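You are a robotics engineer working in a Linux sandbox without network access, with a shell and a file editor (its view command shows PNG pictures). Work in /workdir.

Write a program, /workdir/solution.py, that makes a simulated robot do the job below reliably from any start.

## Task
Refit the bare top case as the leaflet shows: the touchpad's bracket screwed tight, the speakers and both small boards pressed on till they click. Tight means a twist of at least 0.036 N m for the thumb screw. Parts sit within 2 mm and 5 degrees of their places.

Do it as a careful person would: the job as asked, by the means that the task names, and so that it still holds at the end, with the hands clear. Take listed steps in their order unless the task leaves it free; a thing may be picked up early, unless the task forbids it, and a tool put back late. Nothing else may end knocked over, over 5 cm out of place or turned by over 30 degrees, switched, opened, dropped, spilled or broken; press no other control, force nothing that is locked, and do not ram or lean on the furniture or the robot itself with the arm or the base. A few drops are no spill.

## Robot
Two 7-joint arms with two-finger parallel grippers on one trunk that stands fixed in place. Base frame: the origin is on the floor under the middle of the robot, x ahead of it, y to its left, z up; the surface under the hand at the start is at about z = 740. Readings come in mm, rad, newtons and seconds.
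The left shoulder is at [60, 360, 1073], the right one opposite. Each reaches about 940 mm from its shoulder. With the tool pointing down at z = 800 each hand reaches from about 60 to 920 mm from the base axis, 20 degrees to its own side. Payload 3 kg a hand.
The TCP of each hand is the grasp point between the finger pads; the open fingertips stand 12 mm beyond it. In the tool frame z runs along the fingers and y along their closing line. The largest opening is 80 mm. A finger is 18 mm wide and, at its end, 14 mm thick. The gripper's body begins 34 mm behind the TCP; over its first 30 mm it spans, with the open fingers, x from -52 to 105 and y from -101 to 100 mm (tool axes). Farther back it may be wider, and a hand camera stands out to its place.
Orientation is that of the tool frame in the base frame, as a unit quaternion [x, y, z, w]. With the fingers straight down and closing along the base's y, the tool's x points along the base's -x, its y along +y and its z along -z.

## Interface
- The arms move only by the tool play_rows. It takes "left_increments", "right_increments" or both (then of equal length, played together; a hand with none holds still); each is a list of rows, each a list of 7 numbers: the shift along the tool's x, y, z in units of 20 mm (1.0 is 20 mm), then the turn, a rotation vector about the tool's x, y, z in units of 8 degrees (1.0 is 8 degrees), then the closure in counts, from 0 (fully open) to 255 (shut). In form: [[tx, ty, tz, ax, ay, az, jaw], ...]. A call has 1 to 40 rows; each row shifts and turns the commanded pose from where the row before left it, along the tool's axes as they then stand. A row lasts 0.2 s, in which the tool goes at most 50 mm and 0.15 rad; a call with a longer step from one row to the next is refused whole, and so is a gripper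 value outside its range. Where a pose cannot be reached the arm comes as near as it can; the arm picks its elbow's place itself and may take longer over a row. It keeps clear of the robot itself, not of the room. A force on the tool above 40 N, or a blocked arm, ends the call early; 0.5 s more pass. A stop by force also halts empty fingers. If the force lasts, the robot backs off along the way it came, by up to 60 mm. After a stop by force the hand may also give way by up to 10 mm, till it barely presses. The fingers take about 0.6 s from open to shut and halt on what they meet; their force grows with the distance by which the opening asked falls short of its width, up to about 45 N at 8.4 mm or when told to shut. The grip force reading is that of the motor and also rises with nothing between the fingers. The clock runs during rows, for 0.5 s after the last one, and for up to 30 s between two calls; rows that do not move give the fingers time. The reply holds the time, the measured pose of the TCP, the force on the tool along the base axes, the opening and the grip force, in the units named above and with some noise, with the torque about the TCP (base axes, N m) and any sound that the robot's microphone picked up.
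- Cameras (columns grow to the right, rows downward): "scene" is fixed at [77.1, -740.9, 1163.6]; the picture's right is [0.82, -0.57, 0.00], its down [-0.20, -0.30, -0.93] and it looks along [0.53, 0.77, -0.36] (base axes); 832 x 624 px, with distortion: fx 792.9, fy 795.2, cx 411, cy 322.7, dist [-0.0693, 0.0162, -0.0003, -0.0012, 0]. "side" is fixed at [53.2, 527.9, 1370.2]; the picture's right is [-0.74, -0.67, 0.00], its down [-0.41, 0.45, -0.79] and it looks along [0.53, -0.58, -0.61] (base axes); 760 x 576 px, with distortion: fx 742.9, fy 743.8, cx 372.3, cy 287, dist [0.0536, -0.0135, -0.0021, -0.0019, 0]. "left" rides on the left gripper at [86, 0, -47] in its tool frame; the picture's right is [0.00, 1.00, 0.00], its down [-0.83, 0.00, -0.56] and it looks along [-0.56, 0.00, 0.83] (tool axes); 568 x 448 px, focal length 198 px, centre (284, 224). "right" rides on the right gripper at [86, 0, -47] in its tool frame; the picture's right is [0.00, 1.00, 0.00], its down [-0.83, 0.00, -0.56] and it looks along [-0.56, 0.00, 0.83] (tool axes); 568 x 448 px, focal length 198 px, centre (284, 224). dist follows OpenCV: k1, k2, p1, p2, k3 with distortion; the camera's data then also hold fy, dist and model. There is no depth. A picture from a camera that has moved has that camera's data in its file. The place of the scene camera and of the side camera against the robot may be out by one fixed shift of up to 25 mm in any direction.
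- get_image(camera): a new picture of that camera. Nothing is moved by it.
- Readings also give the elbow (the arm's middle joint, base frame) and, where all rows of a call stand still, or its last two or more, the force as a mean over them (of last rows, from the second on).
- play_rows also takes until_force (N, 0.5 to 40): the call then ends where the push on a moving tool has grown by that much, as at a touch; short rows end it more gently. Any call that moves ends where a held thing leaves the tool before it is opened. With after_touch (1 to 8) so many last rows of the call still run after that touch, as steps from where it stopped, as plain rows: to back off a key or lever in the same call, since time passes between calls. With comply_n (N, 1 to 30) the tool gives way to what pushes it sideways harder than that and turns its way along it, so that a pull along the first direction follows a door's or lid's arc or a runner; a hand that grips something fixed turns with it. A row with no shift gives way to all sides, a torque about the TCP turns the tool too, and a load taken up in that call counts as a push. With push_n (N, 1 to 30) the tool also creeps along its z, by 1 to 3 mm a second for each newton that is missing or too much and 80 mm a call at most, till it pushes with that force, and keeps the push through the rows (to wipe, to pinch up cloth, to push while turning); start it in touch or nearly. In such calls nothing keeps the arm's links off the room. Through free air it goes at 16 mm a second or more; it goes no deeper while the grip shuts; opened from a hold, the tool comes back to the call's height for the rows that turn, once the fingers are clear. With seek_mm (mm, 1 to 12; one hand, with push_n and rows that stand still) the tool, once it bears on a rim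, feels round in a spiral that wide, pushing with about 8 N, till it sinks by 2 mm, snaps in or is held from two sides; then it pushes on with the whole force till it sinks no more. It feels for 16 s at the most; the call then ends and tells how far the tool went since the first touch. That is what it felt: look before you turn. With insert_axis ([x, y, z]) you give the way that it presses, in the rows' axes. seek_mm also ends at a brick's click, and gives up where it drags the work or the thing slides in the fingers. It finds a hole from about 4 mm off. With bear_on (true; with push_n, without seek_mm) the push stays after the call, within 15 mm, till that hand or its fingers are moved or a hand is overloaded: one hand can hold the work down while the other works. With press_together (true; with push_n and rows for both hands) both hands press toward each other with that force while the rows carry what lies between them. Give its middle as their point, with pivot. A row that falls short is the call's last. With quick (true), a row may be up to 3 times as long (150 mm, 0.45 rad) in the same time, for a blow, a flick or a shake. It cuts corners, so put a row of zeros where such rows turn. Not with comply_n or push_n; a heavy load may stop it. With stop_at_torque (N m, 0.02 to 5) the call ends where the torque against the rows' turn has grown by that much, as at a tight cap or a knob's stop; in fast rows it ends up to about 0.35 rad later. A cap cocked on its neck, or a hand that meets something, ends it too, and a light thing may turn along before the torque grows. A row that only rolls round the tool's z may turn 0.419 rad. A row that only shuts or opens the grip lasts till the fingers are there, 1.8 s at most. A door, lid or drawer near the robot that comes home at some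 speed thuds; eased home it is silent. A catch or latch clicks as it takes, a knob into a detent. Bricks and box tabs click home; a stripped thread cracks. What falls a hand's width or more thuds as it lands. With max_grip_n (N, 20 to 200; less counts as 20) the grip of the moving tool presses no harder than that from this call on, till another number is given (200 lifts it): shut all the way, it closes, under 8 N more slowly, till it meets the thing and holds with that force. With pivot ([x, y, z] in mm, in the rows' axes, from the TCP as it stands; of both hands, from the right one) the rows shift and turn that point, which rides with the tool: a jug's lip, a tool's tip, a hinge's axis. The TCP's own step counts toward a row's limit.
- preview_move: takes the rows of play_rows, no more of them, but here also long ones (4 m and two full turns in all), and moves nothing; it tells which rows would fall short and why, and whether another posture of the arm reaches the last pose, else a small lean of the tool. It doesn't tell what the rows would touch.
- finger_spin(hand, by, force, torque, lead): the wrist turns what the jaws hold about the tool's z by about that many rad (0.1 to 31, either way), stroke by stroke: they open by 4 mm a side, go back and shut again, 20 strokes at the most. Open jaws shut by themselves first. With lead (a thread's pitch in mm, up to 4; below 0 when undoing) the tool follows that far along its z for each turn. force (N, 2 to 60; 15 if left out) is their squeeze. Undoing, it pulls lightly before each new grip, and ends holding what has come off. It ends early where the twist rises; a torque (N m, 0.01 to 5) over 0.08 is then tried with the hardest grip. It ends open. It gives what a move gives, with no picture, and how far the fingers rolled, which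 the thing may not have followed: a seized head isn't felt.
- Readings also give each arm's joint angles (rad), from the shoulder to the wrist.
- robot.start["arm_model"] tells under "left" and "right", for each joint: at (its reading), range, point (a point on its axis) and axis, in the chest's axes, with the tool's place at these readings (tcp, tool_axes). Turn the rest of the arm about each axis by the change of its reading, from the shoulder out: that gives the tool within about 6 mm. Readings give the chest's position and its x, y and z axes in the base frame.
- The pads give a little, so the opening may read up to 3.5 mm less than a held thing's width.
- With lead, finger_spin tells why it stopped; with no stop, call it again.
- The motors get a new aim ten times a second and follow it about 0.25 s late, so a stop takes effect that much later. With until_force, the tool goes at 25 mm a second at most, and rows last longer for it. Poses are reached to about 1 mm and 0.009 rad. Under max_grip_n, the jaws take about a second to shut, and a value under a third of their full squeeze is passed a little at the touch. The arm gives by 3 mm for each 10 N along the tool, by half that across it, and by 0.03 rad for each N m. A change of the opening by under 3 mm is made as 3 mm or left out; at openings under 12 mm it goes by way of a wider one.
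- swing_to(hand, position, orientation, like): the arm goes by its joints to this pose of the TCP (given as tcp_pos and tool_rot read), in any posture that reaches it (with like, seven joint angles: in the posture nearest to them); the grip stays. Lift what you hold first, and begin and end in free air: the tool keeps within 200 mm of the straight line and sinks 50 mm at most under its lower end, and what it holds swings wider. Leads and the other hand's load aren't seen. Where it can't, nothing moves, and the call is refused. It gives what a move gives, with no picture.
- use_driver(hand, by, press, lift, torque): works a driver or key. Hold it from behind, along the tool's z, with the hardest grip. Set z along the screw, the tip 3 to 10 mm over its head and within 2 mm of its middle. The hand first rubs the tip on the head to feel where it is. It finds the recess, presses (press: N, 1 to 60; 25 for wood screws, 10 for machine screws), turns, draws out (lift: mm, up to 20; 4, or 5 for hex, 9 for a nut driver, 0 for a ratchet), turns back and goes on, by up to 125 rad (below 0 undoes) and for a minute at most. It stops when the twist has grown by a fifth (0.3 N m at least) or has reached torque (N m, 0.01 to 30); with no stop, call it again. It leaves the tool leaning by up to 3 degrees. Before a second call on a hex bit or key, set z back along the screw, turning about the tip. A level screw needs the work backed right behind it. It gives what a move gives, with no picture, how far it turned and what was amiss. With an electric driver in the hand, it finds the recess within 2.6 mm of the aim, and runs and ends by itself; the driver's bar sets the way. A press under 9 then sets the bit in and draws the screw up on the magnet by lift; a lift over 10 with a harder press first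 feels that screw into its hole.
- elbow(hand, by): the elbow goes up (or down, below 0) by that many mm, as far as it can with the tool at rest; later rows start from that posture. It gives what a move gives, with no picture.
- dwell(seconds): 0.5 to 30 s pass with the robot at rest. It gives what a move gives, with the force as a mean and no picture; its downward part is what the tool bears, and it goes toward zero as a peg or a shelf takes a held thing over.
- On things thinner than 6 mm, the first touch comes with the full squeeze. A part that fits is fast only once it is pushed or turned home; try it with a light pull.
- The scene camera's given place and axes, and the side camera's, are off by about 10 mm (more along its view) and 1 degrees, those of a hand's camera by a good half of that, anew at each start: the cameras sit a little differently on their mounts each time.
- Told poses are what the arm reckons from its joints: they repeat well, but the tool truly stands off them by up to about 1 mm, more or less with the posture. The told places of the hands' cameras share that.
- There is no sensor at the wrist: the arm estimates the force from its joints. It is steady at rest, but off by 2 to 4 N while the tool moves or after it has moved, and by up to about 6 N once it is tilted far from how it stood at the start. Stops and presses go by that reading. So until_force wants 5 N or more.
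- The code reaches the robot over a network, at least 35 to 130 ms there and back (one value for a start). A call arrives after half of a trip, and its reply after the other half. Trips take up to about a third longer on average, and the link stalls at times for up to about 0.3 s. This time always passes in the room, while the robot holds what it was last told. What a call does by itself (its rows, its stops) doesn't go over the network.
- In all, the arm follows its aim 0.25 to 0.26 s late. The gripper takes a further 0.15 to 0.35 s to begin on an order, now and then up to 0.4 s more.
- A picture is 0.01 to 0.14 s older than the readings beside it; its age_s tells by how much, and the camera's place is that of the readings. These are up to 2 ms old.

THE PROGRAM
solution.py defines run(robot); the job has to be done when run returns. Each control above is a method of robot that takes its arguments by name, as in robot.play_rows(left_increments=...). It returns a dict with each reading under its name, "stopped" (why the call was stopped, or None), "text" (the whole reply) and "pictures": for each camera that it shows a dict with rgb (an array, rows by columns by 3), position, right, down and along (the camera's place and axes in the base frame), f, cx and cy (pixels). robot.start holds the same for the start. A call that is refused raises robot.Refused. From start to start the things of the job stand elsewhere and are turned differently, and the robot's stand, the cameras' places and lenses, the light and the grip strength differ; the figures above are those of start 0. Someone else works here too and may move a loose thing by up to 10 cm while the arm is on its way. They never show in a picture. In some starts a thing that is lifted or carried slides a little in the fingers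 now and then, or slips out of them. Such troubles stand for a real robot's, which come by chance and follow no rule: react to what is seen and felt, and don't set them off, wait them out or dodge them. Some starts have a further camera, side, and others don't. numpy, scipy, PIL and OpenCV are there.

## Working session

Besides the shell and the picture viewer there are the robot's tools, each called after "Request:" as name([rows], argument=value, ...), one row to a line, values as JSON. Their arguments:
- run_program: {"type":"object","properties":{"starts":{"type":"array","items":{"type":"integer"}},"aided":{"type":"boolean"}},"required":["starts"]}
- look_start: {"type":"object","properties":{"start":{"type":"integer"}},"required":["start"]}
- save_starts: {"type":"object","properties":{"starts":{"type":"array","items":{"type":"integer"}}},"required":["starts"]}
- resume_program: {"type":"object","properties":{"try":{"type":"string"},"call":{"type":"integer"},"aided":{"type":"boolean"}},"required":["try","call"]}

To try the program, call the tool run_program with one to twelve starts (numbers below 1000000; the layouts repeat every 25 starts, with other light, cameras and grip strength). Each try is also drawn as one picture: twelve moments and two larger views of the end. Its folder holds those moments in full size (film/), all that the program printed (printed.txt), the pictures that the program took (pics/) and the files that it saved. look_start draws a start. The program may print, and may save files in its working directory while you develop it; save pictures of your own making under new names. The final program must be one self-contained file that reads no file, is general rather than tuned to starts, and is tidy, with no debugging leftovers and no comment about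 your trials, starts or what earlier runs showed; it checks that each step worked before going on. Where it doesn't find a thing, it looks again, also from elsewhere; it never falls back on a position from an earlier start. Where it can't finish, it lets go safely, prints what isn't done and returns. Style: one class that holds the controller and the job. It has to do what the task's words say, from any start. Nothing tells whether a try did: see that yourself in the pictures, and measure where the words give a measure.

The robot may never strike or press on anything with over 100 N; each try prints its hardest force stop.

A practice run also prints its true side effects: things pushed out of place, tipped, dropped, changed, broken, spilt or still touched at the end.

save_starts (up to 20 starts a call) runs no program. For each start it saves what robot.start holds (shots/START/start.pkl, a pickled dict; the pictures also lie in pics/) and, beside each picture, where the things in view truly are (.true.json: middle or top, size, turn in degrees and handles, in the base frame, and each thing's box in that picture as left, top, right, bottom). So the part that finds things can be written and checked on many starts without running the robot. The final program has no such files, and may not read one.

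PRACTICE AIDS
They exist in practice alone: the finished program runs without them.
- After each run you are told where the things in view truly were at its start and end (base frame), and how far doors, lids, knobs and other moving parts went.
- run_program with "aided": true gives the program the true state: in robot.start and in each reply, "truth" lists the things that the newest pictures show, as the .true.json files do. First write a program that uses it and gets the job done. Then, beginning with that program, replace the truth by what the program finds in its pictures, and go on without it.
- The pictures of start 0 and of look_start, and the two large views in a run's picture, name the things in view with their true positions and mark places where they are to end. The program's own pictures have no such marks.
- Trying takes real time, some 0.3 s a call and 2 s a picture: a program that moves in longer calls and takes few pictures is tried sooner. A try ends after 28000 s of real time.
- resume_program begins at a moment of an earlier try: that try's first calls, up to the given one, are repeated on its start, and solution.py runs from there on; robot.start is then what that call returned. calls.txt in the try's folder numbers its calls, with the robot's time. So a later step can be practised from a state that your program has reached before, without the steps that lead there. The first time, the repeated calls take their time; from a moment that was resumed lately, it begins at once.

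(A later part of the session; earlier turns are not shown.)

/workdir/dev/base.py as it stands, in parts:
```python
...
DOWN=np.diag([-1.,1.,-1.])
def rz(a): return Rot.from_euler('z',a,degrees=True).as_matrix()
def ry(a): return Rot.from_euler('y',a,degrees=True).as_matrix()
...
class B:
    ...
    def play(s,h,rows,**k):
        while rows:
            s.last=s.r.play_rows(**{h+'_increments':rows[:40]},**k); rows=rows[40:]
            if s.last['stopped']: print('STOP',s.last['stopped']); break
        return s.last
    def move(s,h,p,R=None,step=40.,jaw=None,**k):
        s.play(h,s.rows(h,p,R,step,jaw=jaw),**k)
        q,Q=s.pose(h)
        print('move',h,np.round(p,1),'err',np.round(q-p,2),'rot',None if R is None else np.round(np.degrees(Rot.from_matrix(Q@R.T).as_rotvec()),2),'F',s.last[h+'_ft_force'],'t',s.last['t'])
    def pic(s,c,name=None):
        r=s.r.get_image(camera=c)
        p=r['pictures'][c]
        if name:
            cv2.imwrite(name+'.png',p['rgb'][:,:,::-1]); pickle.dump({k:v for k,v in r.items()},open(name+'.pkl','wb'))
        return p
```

```bash
cd /workdir; ls -R runs/004_start25 | head -120; head -c 3500 runs/004_start25/printed.txt; cat runs/004_start25/calls.txt | head -20
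```

```text
runs/004_start25:
L0.pkl
L0.png
L1.pkl
L1.png
L10.pkl
L10.png
L2.pkl
L2.png
L3.pkl
L3.png
L4.pkl
L4.png
L5.pkl
L5.png
L6.pkl
L6.png
L7.pkl
L7.png
L8.pkl
L8.png
L9.pkl
L9.png
P0.pkl
P0.png
P1.pkl
P1.png
P2.pkl
P2.png
P3.pkl
P3.png
P4.pkl
P4.png
P5.pkl
P5.png
P6.pkl
P6.png
P7.pkl
P7.png
P8.pkl
P8.png
P9.pkl
P9.png
Q0.pkl
Q0.png
Q1.pkl
Q1.png
Q2.pkl
Q2.png
Q3.pkl
Q3.png
Q4.pkl
Q4.png
Q5.pkl
Q5.png
T.pkl
T.png
calls.txt
film
film.png
pics
printed.txt
solution.py

runs/004_start25/film:
00_0s.png
01_5s.png
02_11s.png
03_17s.png
04_23s.png
05_28s.png
06_28s.png
07_34s.png
08_40s.png
09_45s.png
10_52s.png
11_53s.png

runs/004_start25/pics:
000_left.json
000_left.png
000_right.json
000_right.png
000_scene.json
000_scene.png
000_side.json
000_side.png
003_left.json
003_left.png
006_left.json
006_left.png
008_left.json
008_left.png
010_left.json
010_left.png
012_left.json
012_left.png
015_left.json
015_left.png
019_right.json
019_right.png
021_right.json
021_right.png
023_right.json
023_right.png
025_right.json
025_right.png
028_right.json
028_right.png
031_right.json
031_right.png
033_right.json
033_right.png
036_right.json
036_right.png
038_right.json
038_right.png
040_right.json
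040_right.png
042_right.json
{'stopped': None, 'text': '..', 't': 0.0, 'left_tcp_pos': [654.2, 143.8, 1047.2], 'left_tool_rot': [0.0, 1.0, 0.0, 0.0], 'left_ft_force': [0.0, 0.0, 0.0], 'left_ft_torque': [0.0, 0.0, 0.0], 'left_grip_width': 80.1, 'left_gripper_force': 0.0, 'left_joint angles': [0.239, 0.276, 0.122, 1.77, -0.038, 1.1, 0.374], 'left_elbow': [217.0, 311.0, 1354.9], 'right_tcp_pos': [558.9, -335.1, 997.4], 'right_tool_rot': [0.001, 1.0, 0.0, 0.002], 'right_ft_force': [0.0, 0.0, 0.0], 'right_ft_torque': [0.0, 0.0, 0.0], 'right_grip_width': 80.1, 'right_gripper_force': 0.1, 'right_joint angles': [0.023, -0.051, 0.026, 2.334, 0.002, 0.855, 0.049], 'right_elbow': [126.0, -356.0, 1393.0], 'chest position': [-0.0, -0.2, 1073.3], 'chest axes': [[1.0, 0.0004, 0.0], [-0.0004, 1.0, 0.0], [0.0, 0.0, 1.0]], 'truth': [{'name': 'touchpad', 'centre': [607.0, 178.0, 762.0], 'size': [92.0, 52.0, 15.0], 'yaw': 90.0, 'tilt': 20, 'foot_top_z': [746.0, 778.0]}, {'name': 'steel bracket', 'centre': [530.0, 220.0, 760.0], 'size': [122.0, 54.0, 8.0], 'yaw': -93.0, 'tilt': 0, 'foot_top_z': [756.0, 764.0]}, {'name': 'keyboard support bar', 'centre': [470.0, -305.0, 760.0], 'size': [170.0, 16.0, 8.0], 'yaw': -88.0, 'tilt': 0, 'foot_top_z': [756.0, 764.0]}, {'name': 'thumb screw', 'centre': [517.0, -58.0, 754.0], 'size': [10.0, 10.0, 11.0], 'yaw': 4.0, 'tilt': 0, 'foot_top_z': [748.0, 759.0]}, {'name': 'thumb screw', 'centre': [434.0, -350.0, 754.0], 'size': [10.0, 10.0, 11.0], 'yaw': -64.0, 'tilt': 0, 'foot_top_z': [748.0, 759.0]}, {'name': 'thumb screw', 'centre': [535.0, -16.0, 754.0], 'size': [10.0, 10.0, 11.0], 'yaw': -160.0, 'tilt': 0, 'foot_top_z': [748.0, 759.0]}, {'name': 'thumb screw', 'centre': [555.0, -67.0, 758.0], 'size': [10.0, 10.0, 11.0], 'yaw': 69.0, 'tilt': 0, 'foot_top_z':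 [752.0, 763.0]}, {'name': 'speaker', 'centre': [440.0, 170.0, 761.0], 'size': [65.0, 17.0, 10.0], 'yaw': -82.0, 'tilt': 0, 'foot_top_z': [756.0, 765.0]}, {'name': 'speaker', 'centre': [440.0, 270.0, 761.0], 'size': [65.0, 17.0, 10.0], 'yaw': -96.0, 'tilt': 0, 'foot_top_z': [756.0, 765.0]}, {'name': 'power button board', 'centre': [565.0, -245.0, 761.0], 'size': [44.0, 18.0, 9.0], 'yaw': -90.0, 'tilt': 0, 'foot_top_z': [756.0, 765.0]}, {'name': 'port board', 'centre': [565.0, -335.0, 760.0], 'size': [52.0, 24.0, 9.0], 'yaw': -90.0, 'tilt': 0, 'foot_top_z': [756.0, 765.0]}, {'name': 'bare top case', 'centre': [575.0, -30.0, 754.0], 'size': [287.0, 187.0, 13.0], 'yaw': -90.0, 'tilt': 0, 'foot_top_z': [748.0, 761.0]}, {'name': 'top case leaflet', 'centre': [882.0, -28.0, 873.0], 'size': [420.0, 193.0, 265.0], 'yaw': -89.0, 'tilt': 0, 'foot_top_z': [740.0, 1005.0]}, {'name': 'blue job board', 'centre': [540.0, -30.0, 766.0], 'size': [780.0, 340.0, 53.0], 'yaw': -90.0, 'tilt': 0, 'foot_top_z': [740.0, 793.0]}, {'name': 'data lead', 'centre': [577.0, -600.0, 743.0], 'corners': [[484.0, -583.0, 742.0], [490.0, -623.0, 742.0], [689.0, -629.0, 745.0], [689.0, -571.0, 745.0]], 'top_z': 746.0}, {'name': 'data plug', 'centre': [711.0, -571.0, 745.0], 'size': [17.0, 11.0, 47.0], 'yaw': -90.0, 'tilt': 90, 'foot_top_z': [740.0, 751.0]}], 'pictures': '..', 'arm_model': '..'}
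move right [ 560 -380 1050] err [0.1 0.5 0.2] rot [ 0.   -0.23 -0.11] F [0.6, 0.4, 1.0] t 1.8
move left [720.7 -28.  992.1] err [0.4  0.3  0.27] rot [-0.14  0.29  0.08] F [1.7, -0.1, 0.0] t 3.3
move left [ 850.4  102.  1004.5] err [-0.48  0.4   0.11] rot [ 0.14 -0.43 -0.08] F [-0.7, -1.0, 0.2] t 5.0
move left [ 850.4    2.  1004.5] err [-0.01 1.8 s play_rows
2 3.3 s play_rows
3 3.4 s get_image
4 5.0 s play_rows
5 5.2 s get_image
6 6.3 s play_rows
7 6.4 s get_image
8 7.6 s play_rows
9 7.6 s get_image
10 9.6 s play_rows
11 9.6 s get_image
12 11.4 s play_rows
13 11.4 s get_image
14 13.4 s play_rows
15 16.9 s play_rows
16 17.0 s get_image
17 18.9 s play_rows
18 19.0 s get_image
19 20.1 s play_rows
20 20.2 s get_image
```

```bash
cd /workdir; cat > dev/rect.py <<'E'
import pickle,cv2,numpy as np
def load(f):
    d=pickle.load(open(f,'rb')); return list(d['pictures'].values())[0]
def proj(p,X):
    d=X-p['position']; z=d@p['along']
    return np.stack([p['cx']+p['f']*(d@p['right'])/z,p['cy']+p['f']*(d@p['down'])/z],-1)
def rect(p,o,eu,ev,w,h,s):
    u,v=np.meshgrid(np.arange(int(w*s))/s,np.arange(int(h*s))/s)
    X=o+u[...,None]*eu+v[...,None]*ev
    uv=proj(p,X).astype(np.float32)
    return cv2.remap(p['rgb'][:,:,::-1],uv[...,0],uv[...,1],cv2.INTER_CUBIC)
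E
python3 - <<'E'
import cv2,numpy as np
for i in range(11):
    im=cv2.imread(f'/workdir/runs/004_start25/L{i}.png')[::-1,::-1]
    cv2.imwrite(f'/workdir/pics/L{i}.png',cv2.resize(im,None,fx=2.5,fy=2.5,interpolation=cv2.INTER_CUBIC))
E
```

```text
(no output)
```

View /workdir/pics/L0.png

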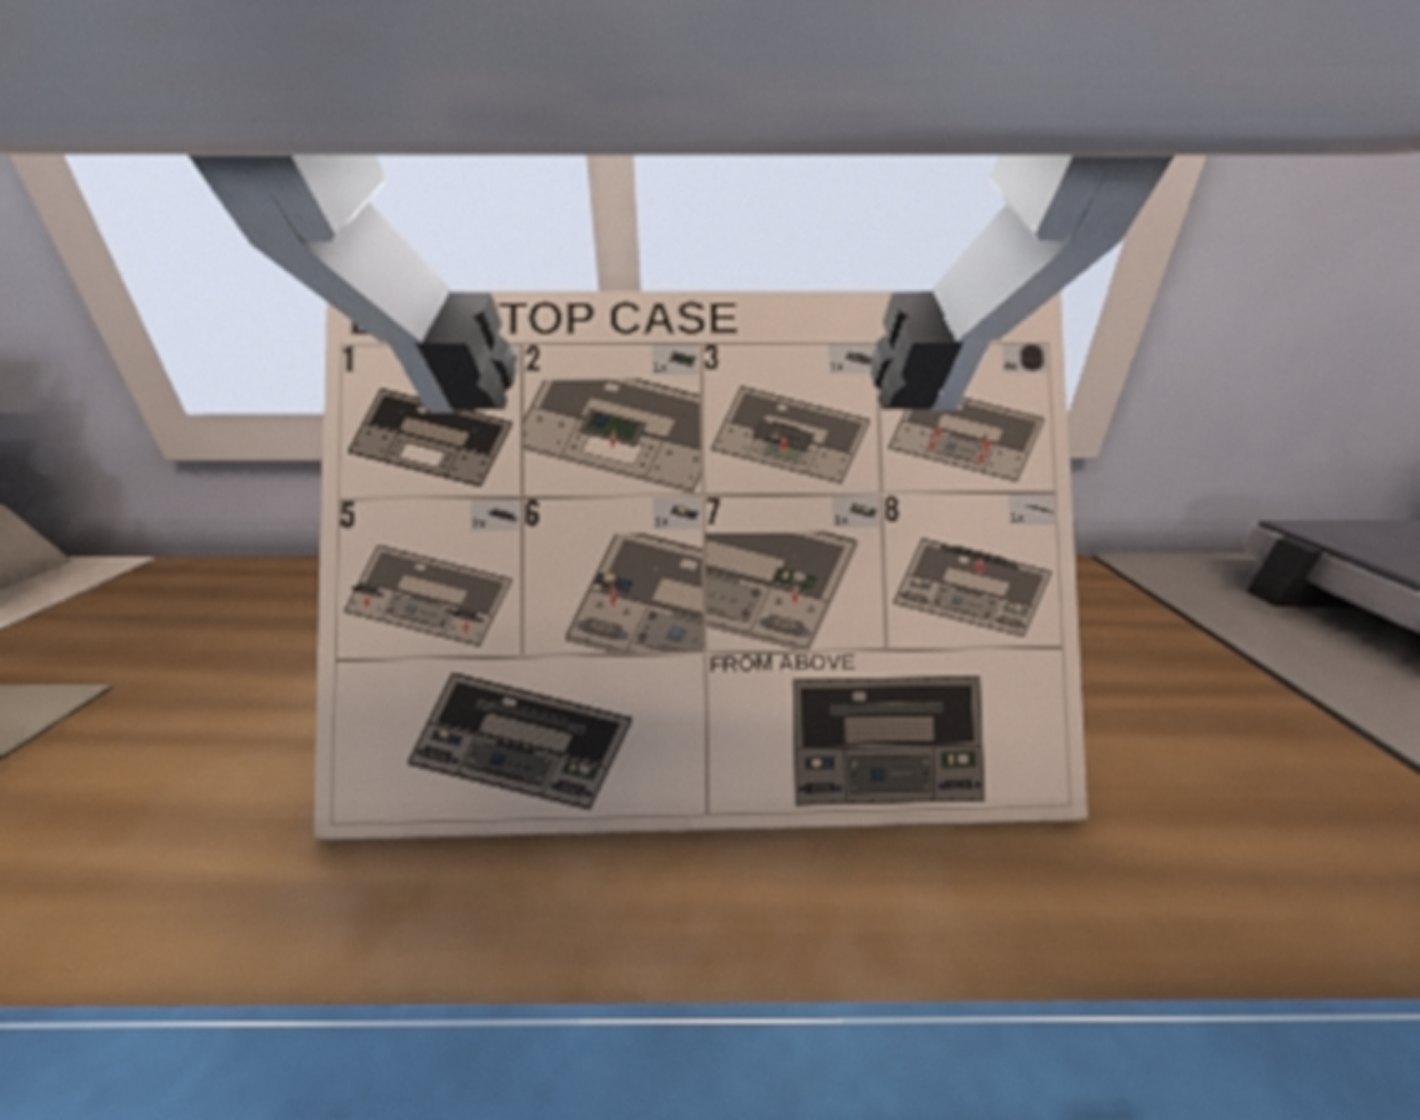

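View /workdir/pics/L3.png

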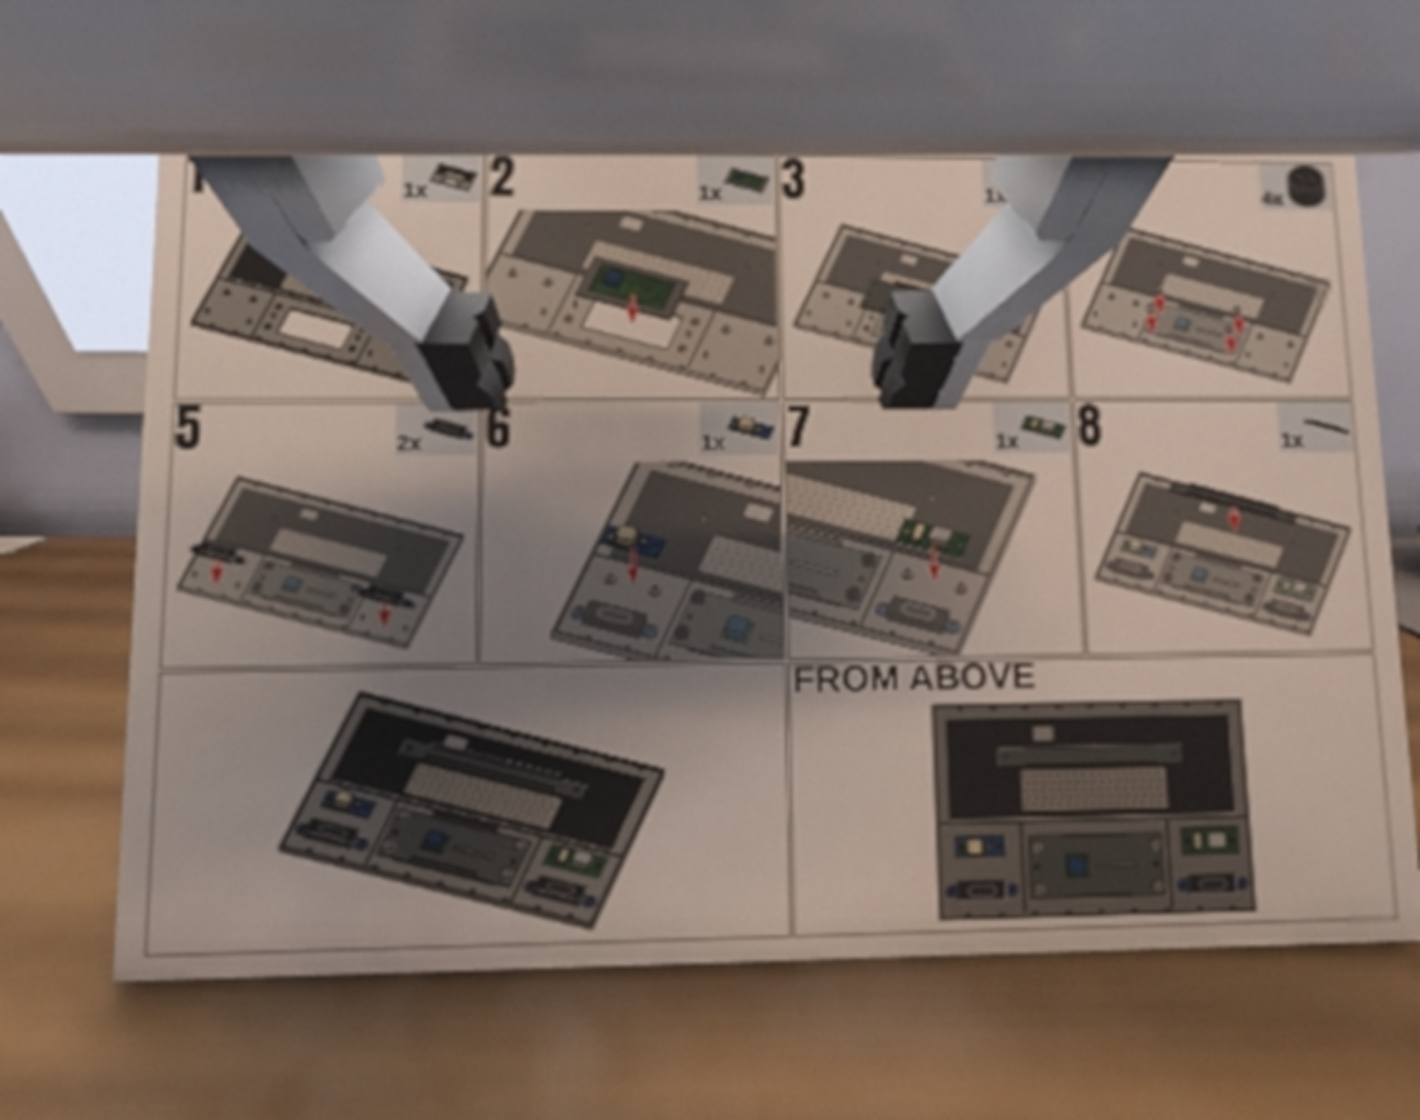

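```bash
cd /workdir; python3 - <<'E'
import cv2,numpy as np
def g(n,s=1.75):
    im=cv2.imread(f'/workdir/runs/004_start25/{n}.png')[::-1,::-1][60:]
    return cv2.resize(im,None,fx=s,fy=s,interpolation=cv2.INTER_CUBIC)
def m(ns,o): cv2.imwrite(f'pics/{o}.png',np.vstack([np.hstack([g(n) for n in ns[i:i+2]]) for i in range(0,len(ns),2)]))
m(['L6','L7','L9','L10'],'a')
m(['P0','P1','P2','P4'],'b')
m(['P6','P7','P8','P9'],'c')
m(['Q2','Q3','Q5','T'],'d')
E
```

```text
(no output)
```

View /workdir/pics/a.png

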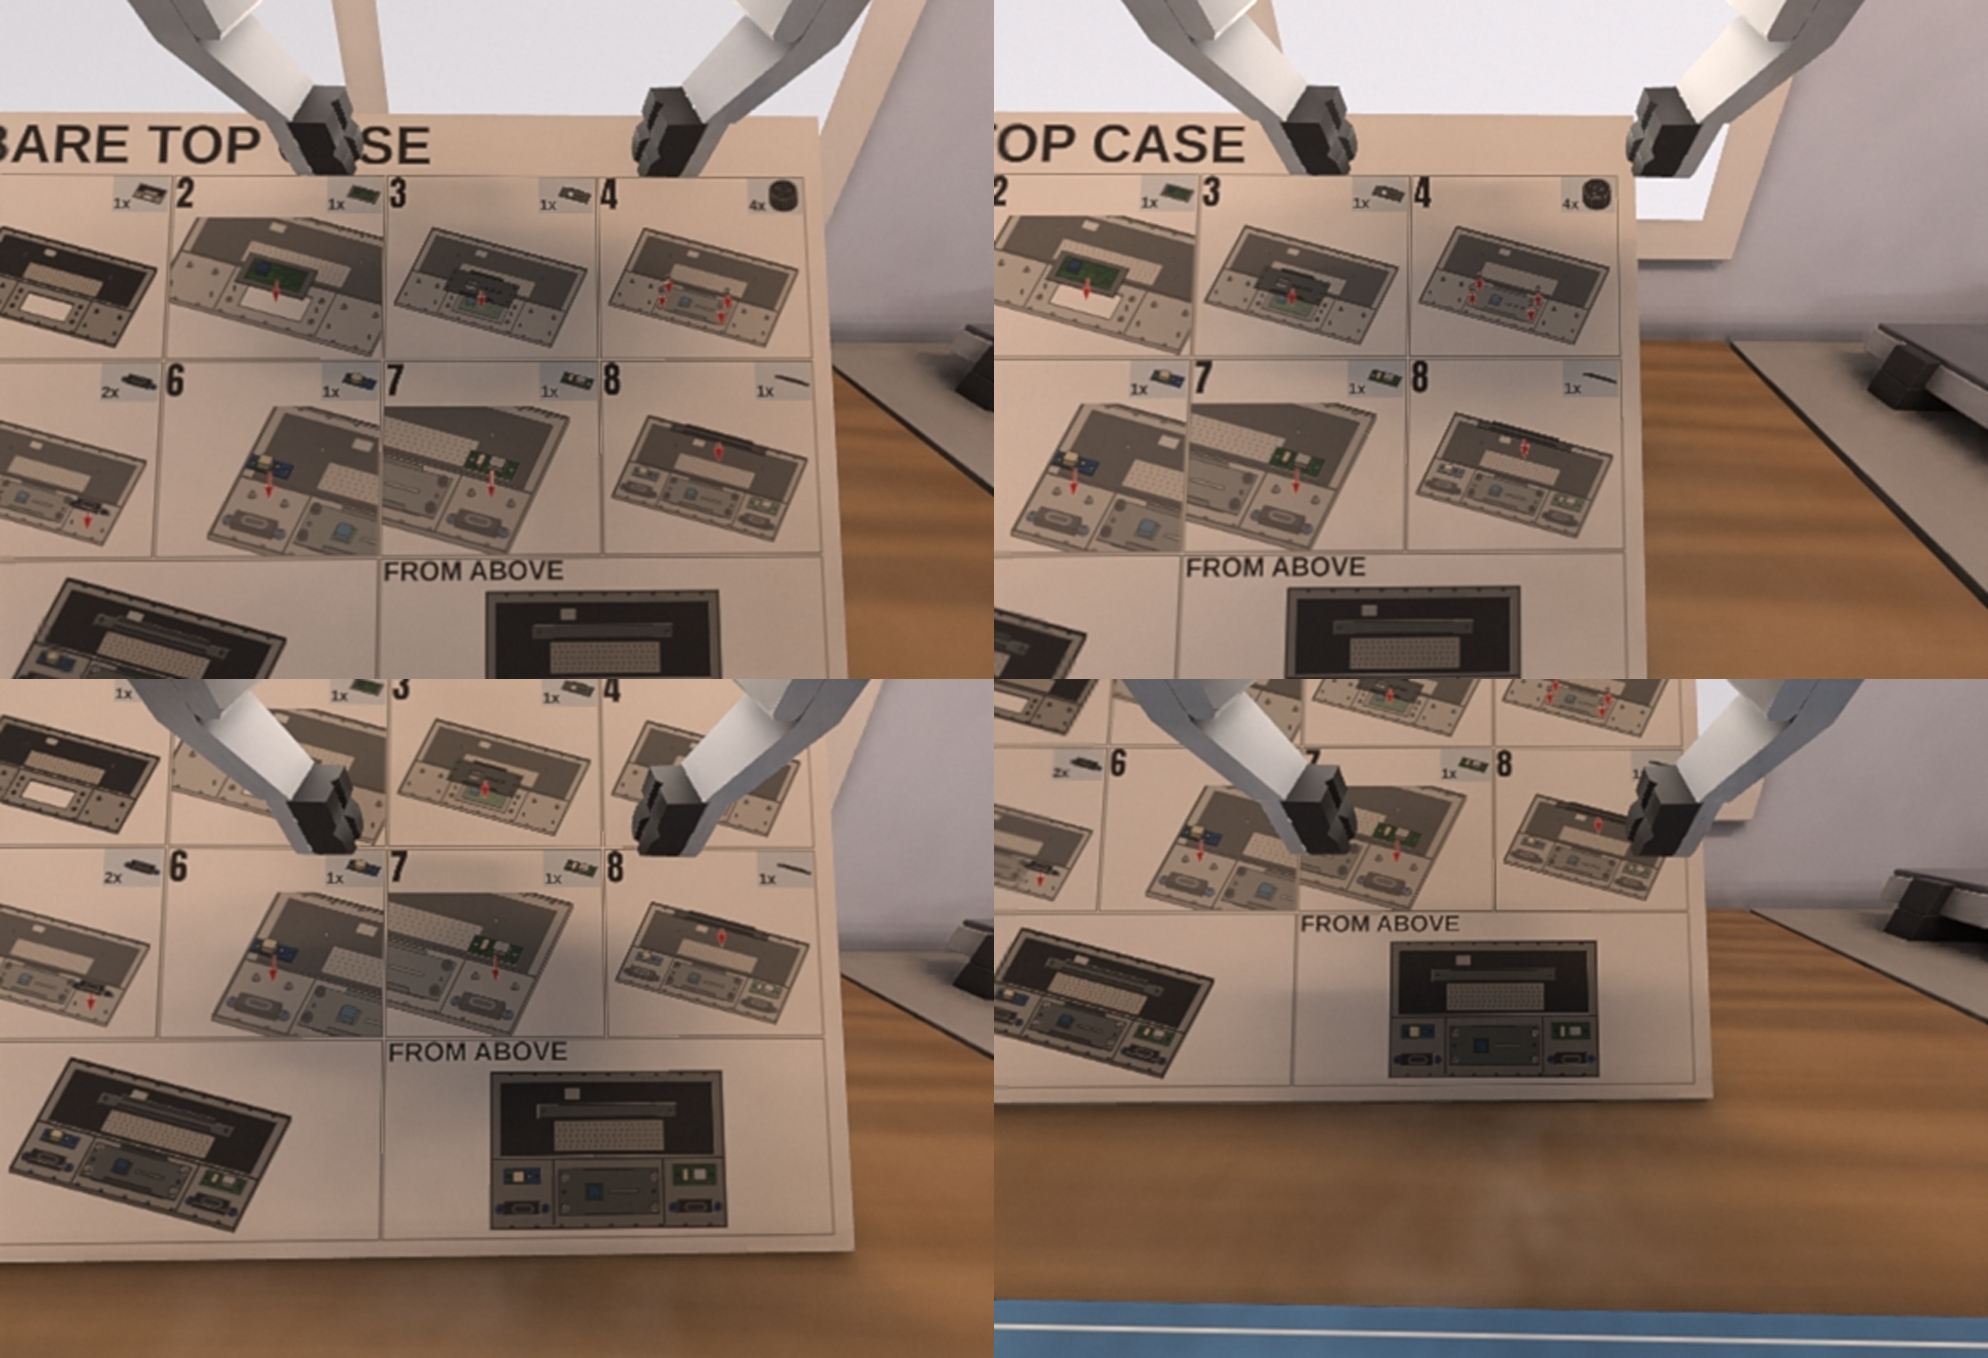

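View /workdir/pics/b.png

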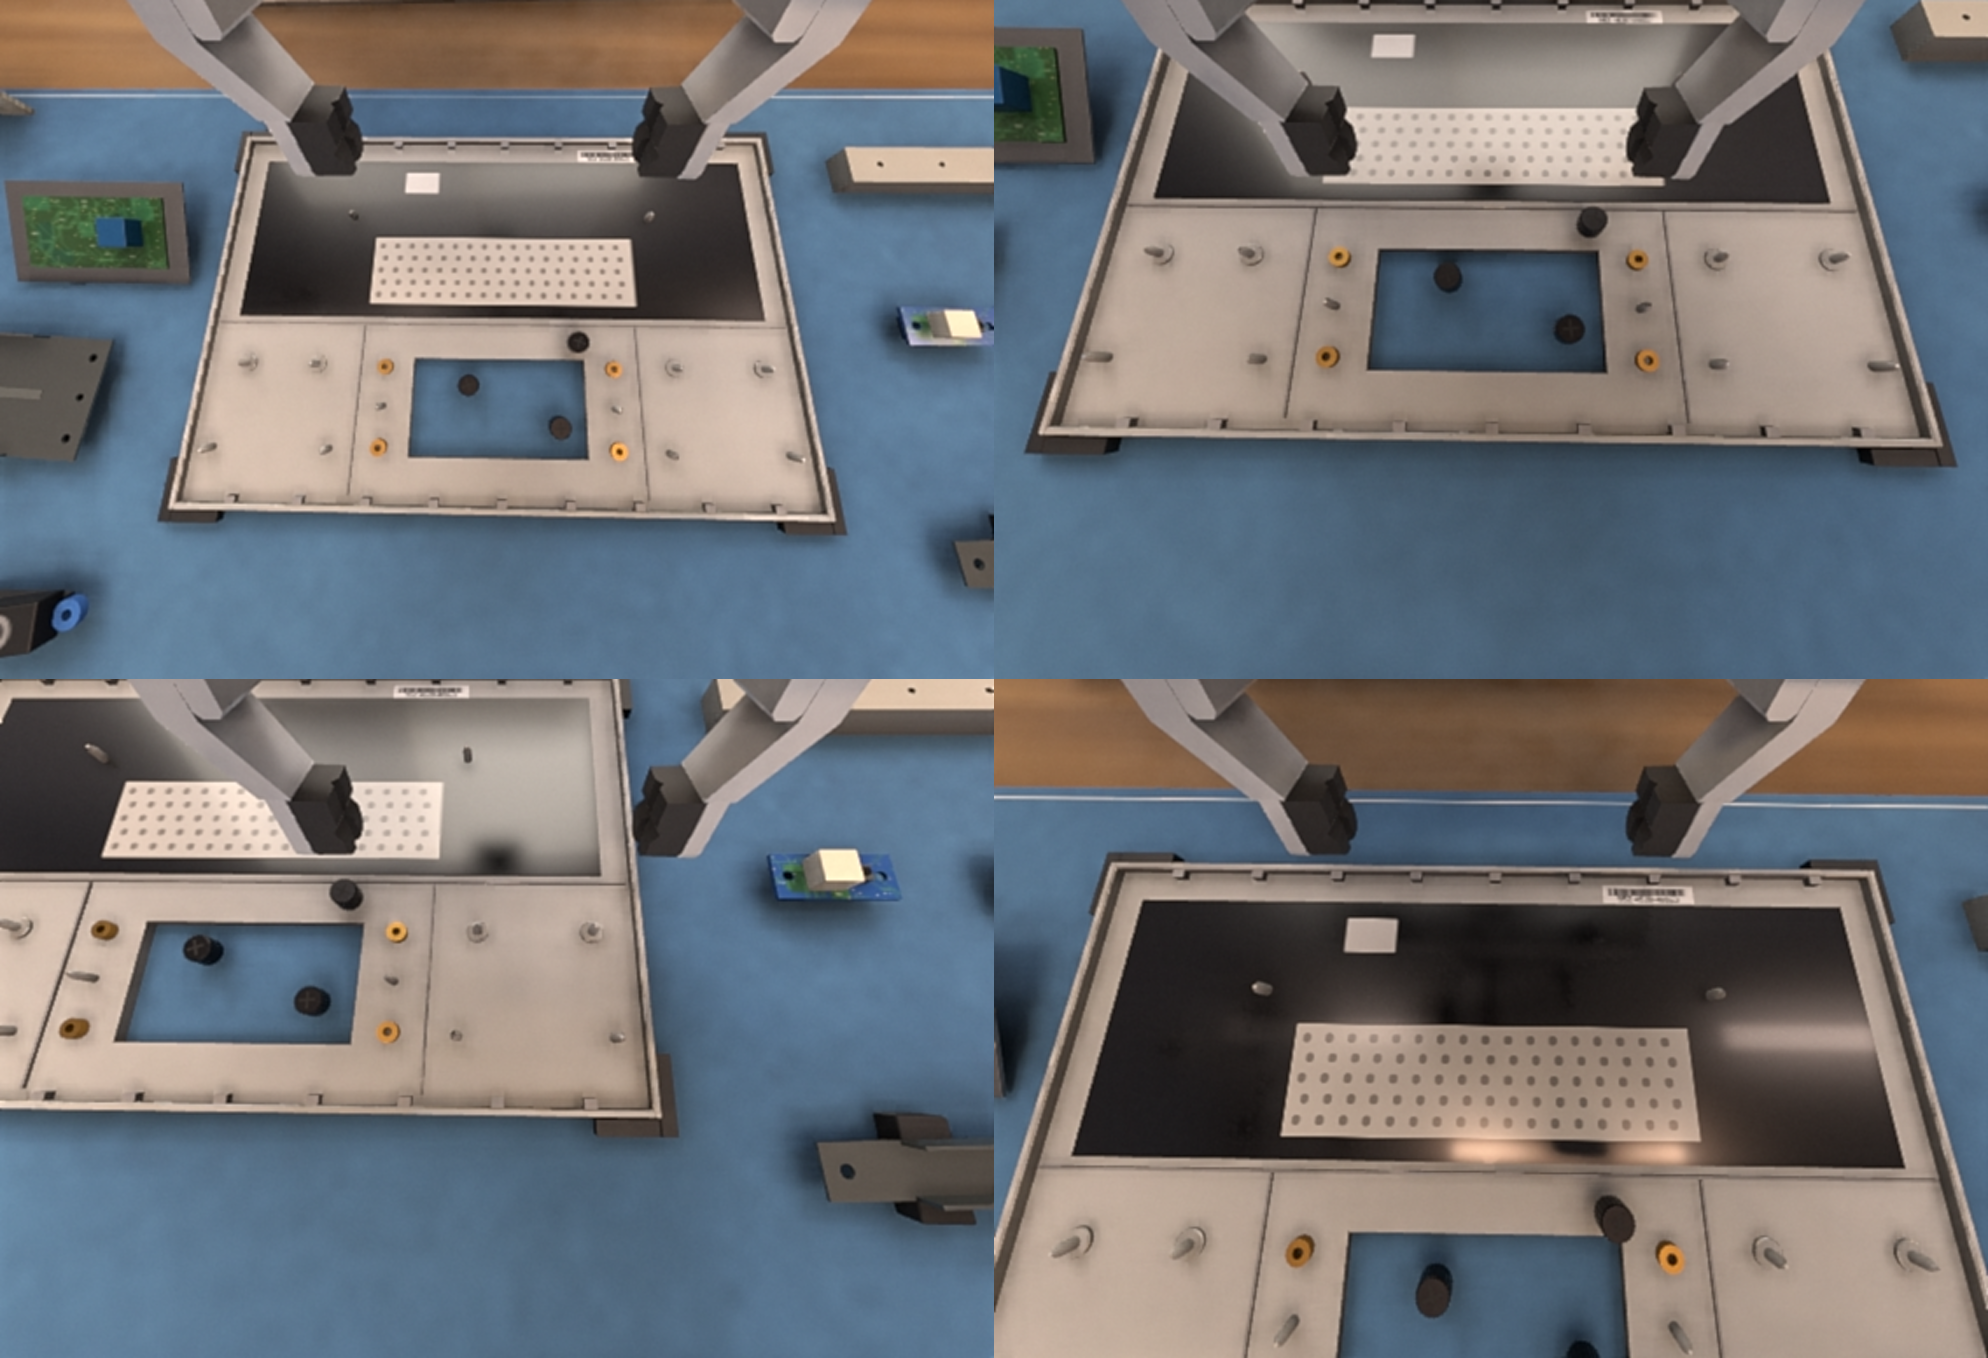

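View /workdir/pics/c.png

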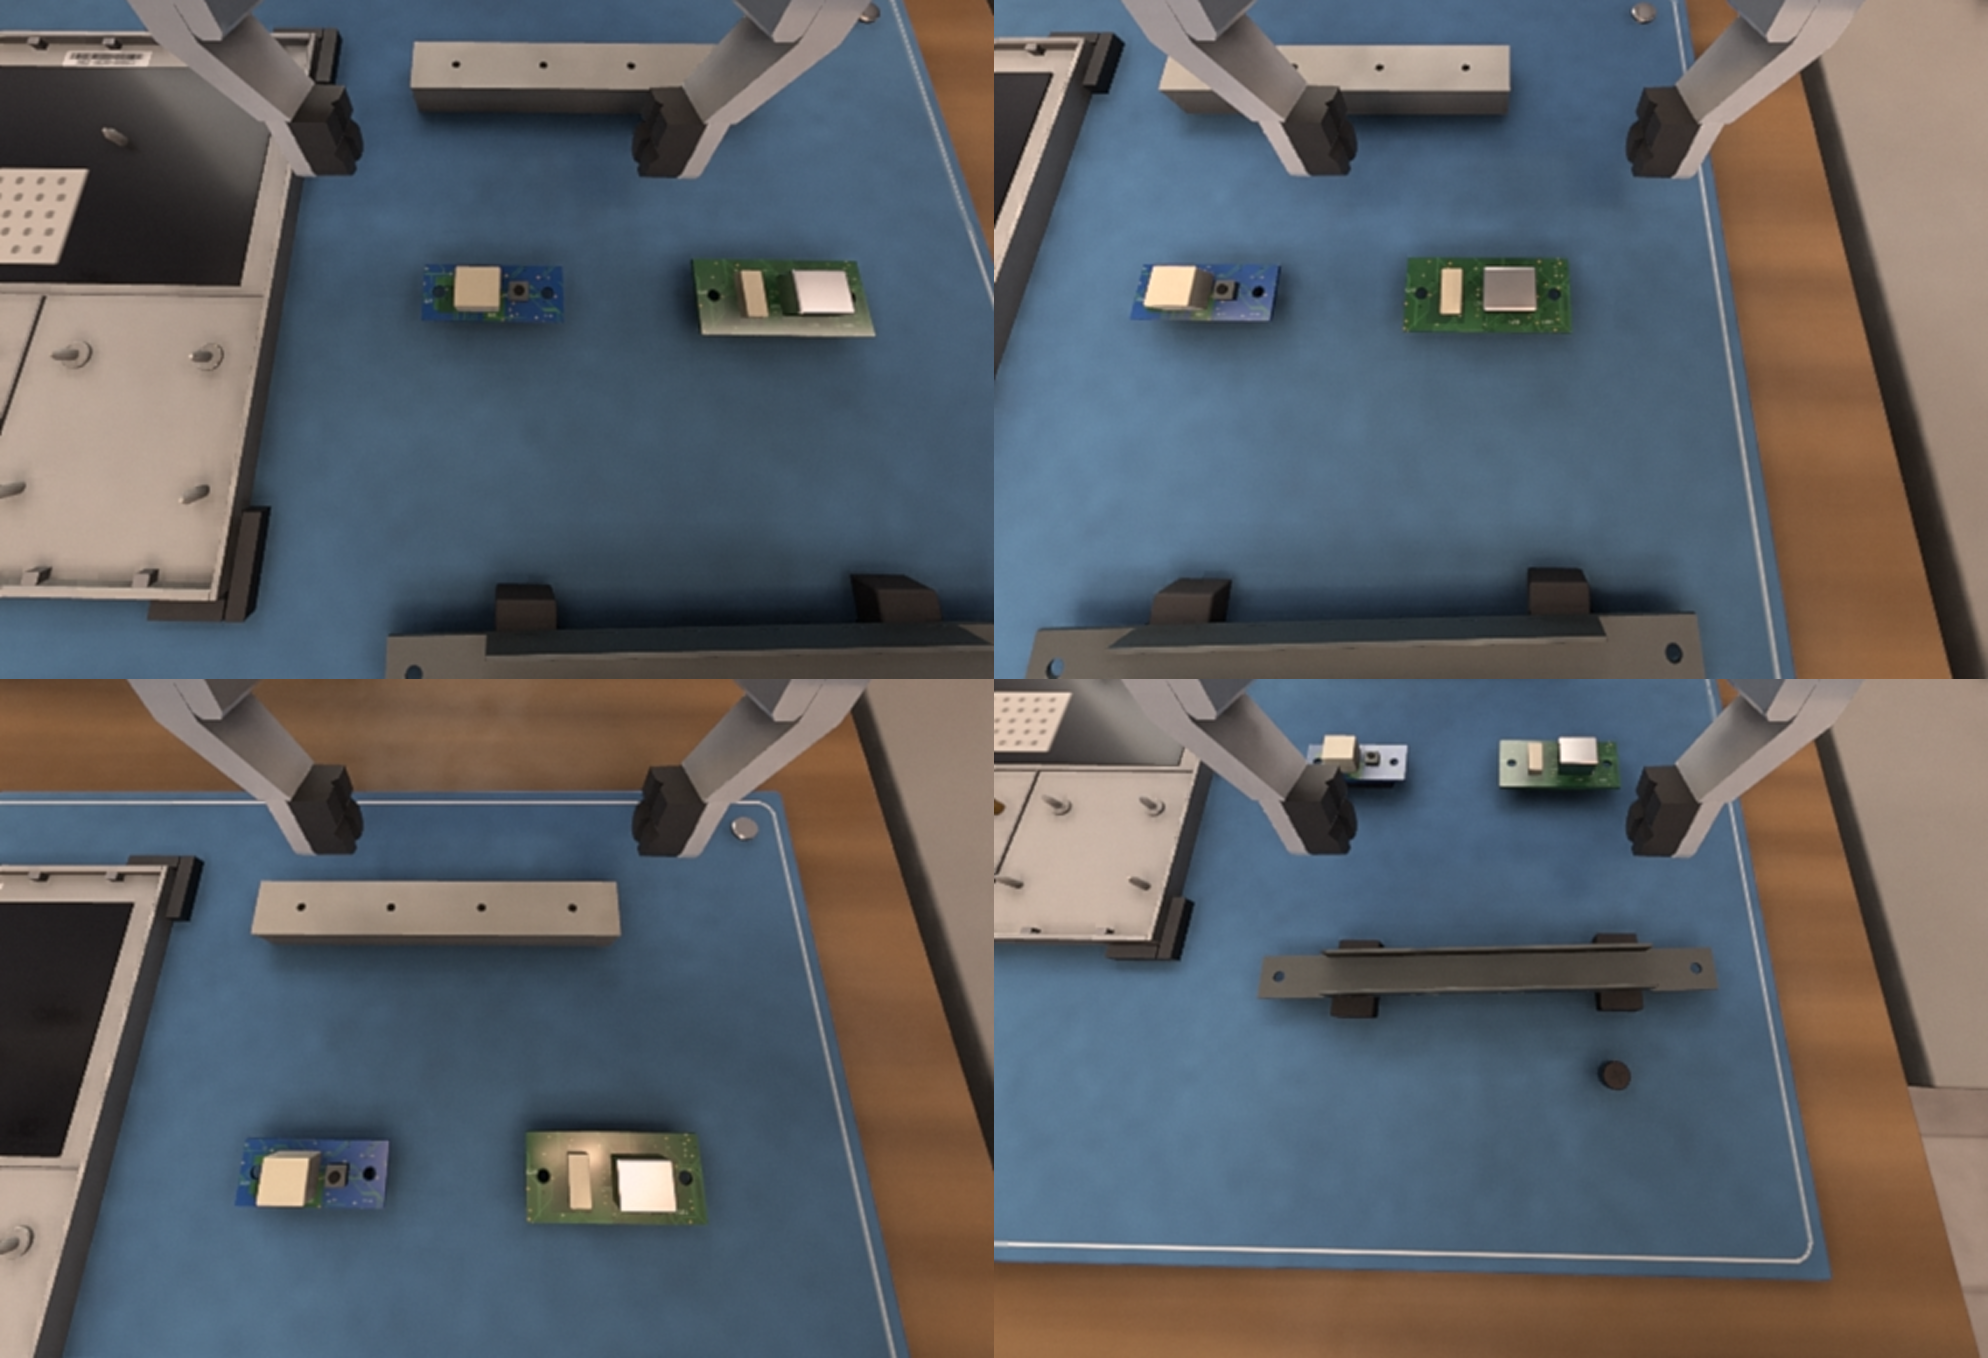

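View /workdir/pics/d.png

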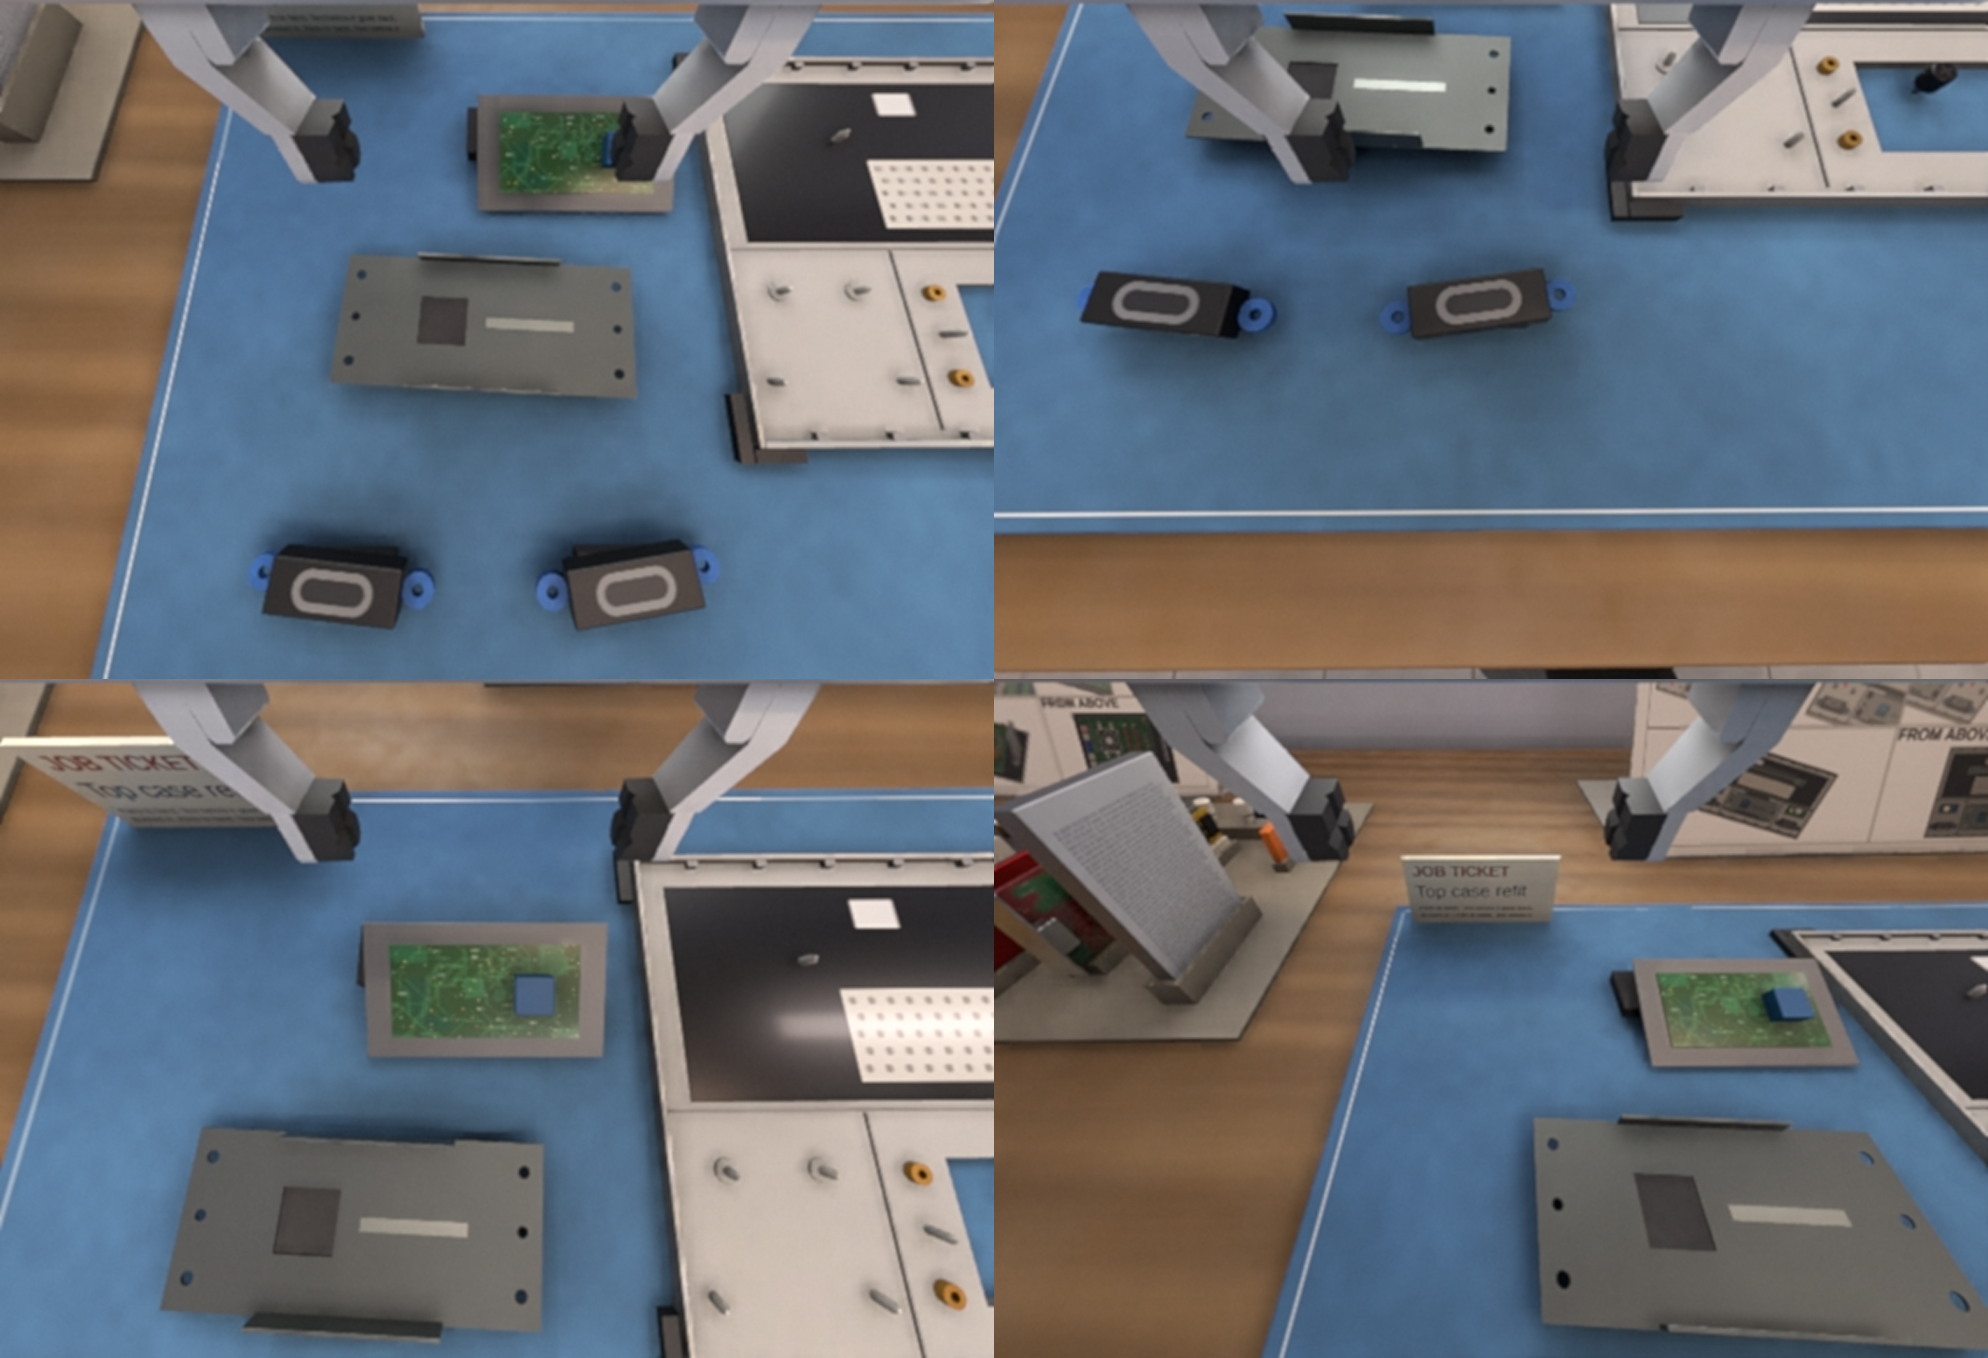

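```bash
cd /workdir; cat > dev/e2.py <<'E'
CAM=np.array([86,0,-47.])
def run(robot):
    b=B(robot)
    def view(h,name,tgt,dist,yaw,lean):
        R=rz(yaw)@ry(lean)@DOWN
        al=R@np.array([-0.56,0,0.83])
        p=np.array(tgt,float)-al*dist-R@CAM
        b.move(h,p,R); b.pic(h,name)
    h='right'
    b.move('left',[560,400,1000],DOWN)
    b.move(h,[560,-200,950],DOWN)
    i=0
    for tgt,d,yaw,lean in [((575,-30,752),230,0,34),((540,-30,752),160,0,20),((540,-30,752),160,-60,20),((540,-30,752),160,-60,0),((540,-30,752),160,0,-10),((540,-30,752),160,45,0),((540,-30,752),160,90,0),((540,-30,752),160,90,25),((540,-30,752),170,150,10),((620,-30,752),150,90,15),
        ((525,-130,752),125,90,10),((525,-30,752),125,90,10),((525,70,752),125,90,10),((525,70,752),125,0,10),((525,-30,752),125,0,10),((525,-130,752),125,0,10)]:
        view(h,f'C{i}',tgt,d,yaw,lean); i+=1
    # low views, tool upright
    i=0
    for p,yaw,lean in [((520,-140,782),90,0),((470,-350,775),0,0),((420,-350,775),0,-15),((565,-300,785),90,0),((565,-210,785),90,0),((565,-245,790),0,0),((565,-335,790),0,0),((645,-300,795),0,10),((470,-340,790),90,0),((470,-240,790),90,0),((490,-305,800),0,10)]:
        b.move(h,[p[0],p[1],p[2]+10],rz(yaw)@ry(lean)@DOWN)
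        b.move(h,p,rz(yaw)@ry(lean)@DOWN); b.pic(h,f'D{i}'); i+=1
    b.move(h,[520,-200,900],DOWN)
    b.move(h,[480,-150,900],DOWN)
    # look at right hand with the left camera
    i=0
    for yaw in (0,90):
        for jaw in (0,223):
            b.move(h,[500,-50,900],rz(yaw)@DOWN,jaw=jaw)
            b.play(h,[[0,0,0,0,0,0,jaw]]*4)
            R=rz(-90)@ry(-50)@DOWN
            b.move('left',[500,250,950],R)
            b.move('left',[500,130,880],R); b.pic('left',f'G{i}'); b.pic('scene',f'GS{i}'); i+=1
            b.move('left',[500,250,950],R)
    b.move(h,[480,-380,950],DOWN,jaw=0)
    h='left'
    b.move(h,[560,250,900],DOWN)
    i=0
    for p,yaw,lean in [((640,300,815),0,-10),((620,178,805),0,10),((607,200,805),-90,0),((607,120,805),-90,0),((550,220,800),0,10),((530,220,795),-90,0),((530,150,795),-90,10),((455,170,790),0,5),((440,170,790),-90,0),((440,270,790),-90,0)]:
        b.move(h,[p[0],p[1],p[2]+10],rz(yaw)@ry(lean)@DOWN)
        b.move(h,p,rz(yaw)@ry(lean)@DOWN); b.pic(h,f'E{i}'); i+=1
    b.move('left',[560,250,1000],DOWN)
E
cat dev/base.py dev/e2.py > solution.py
```

```text
(no output)
```

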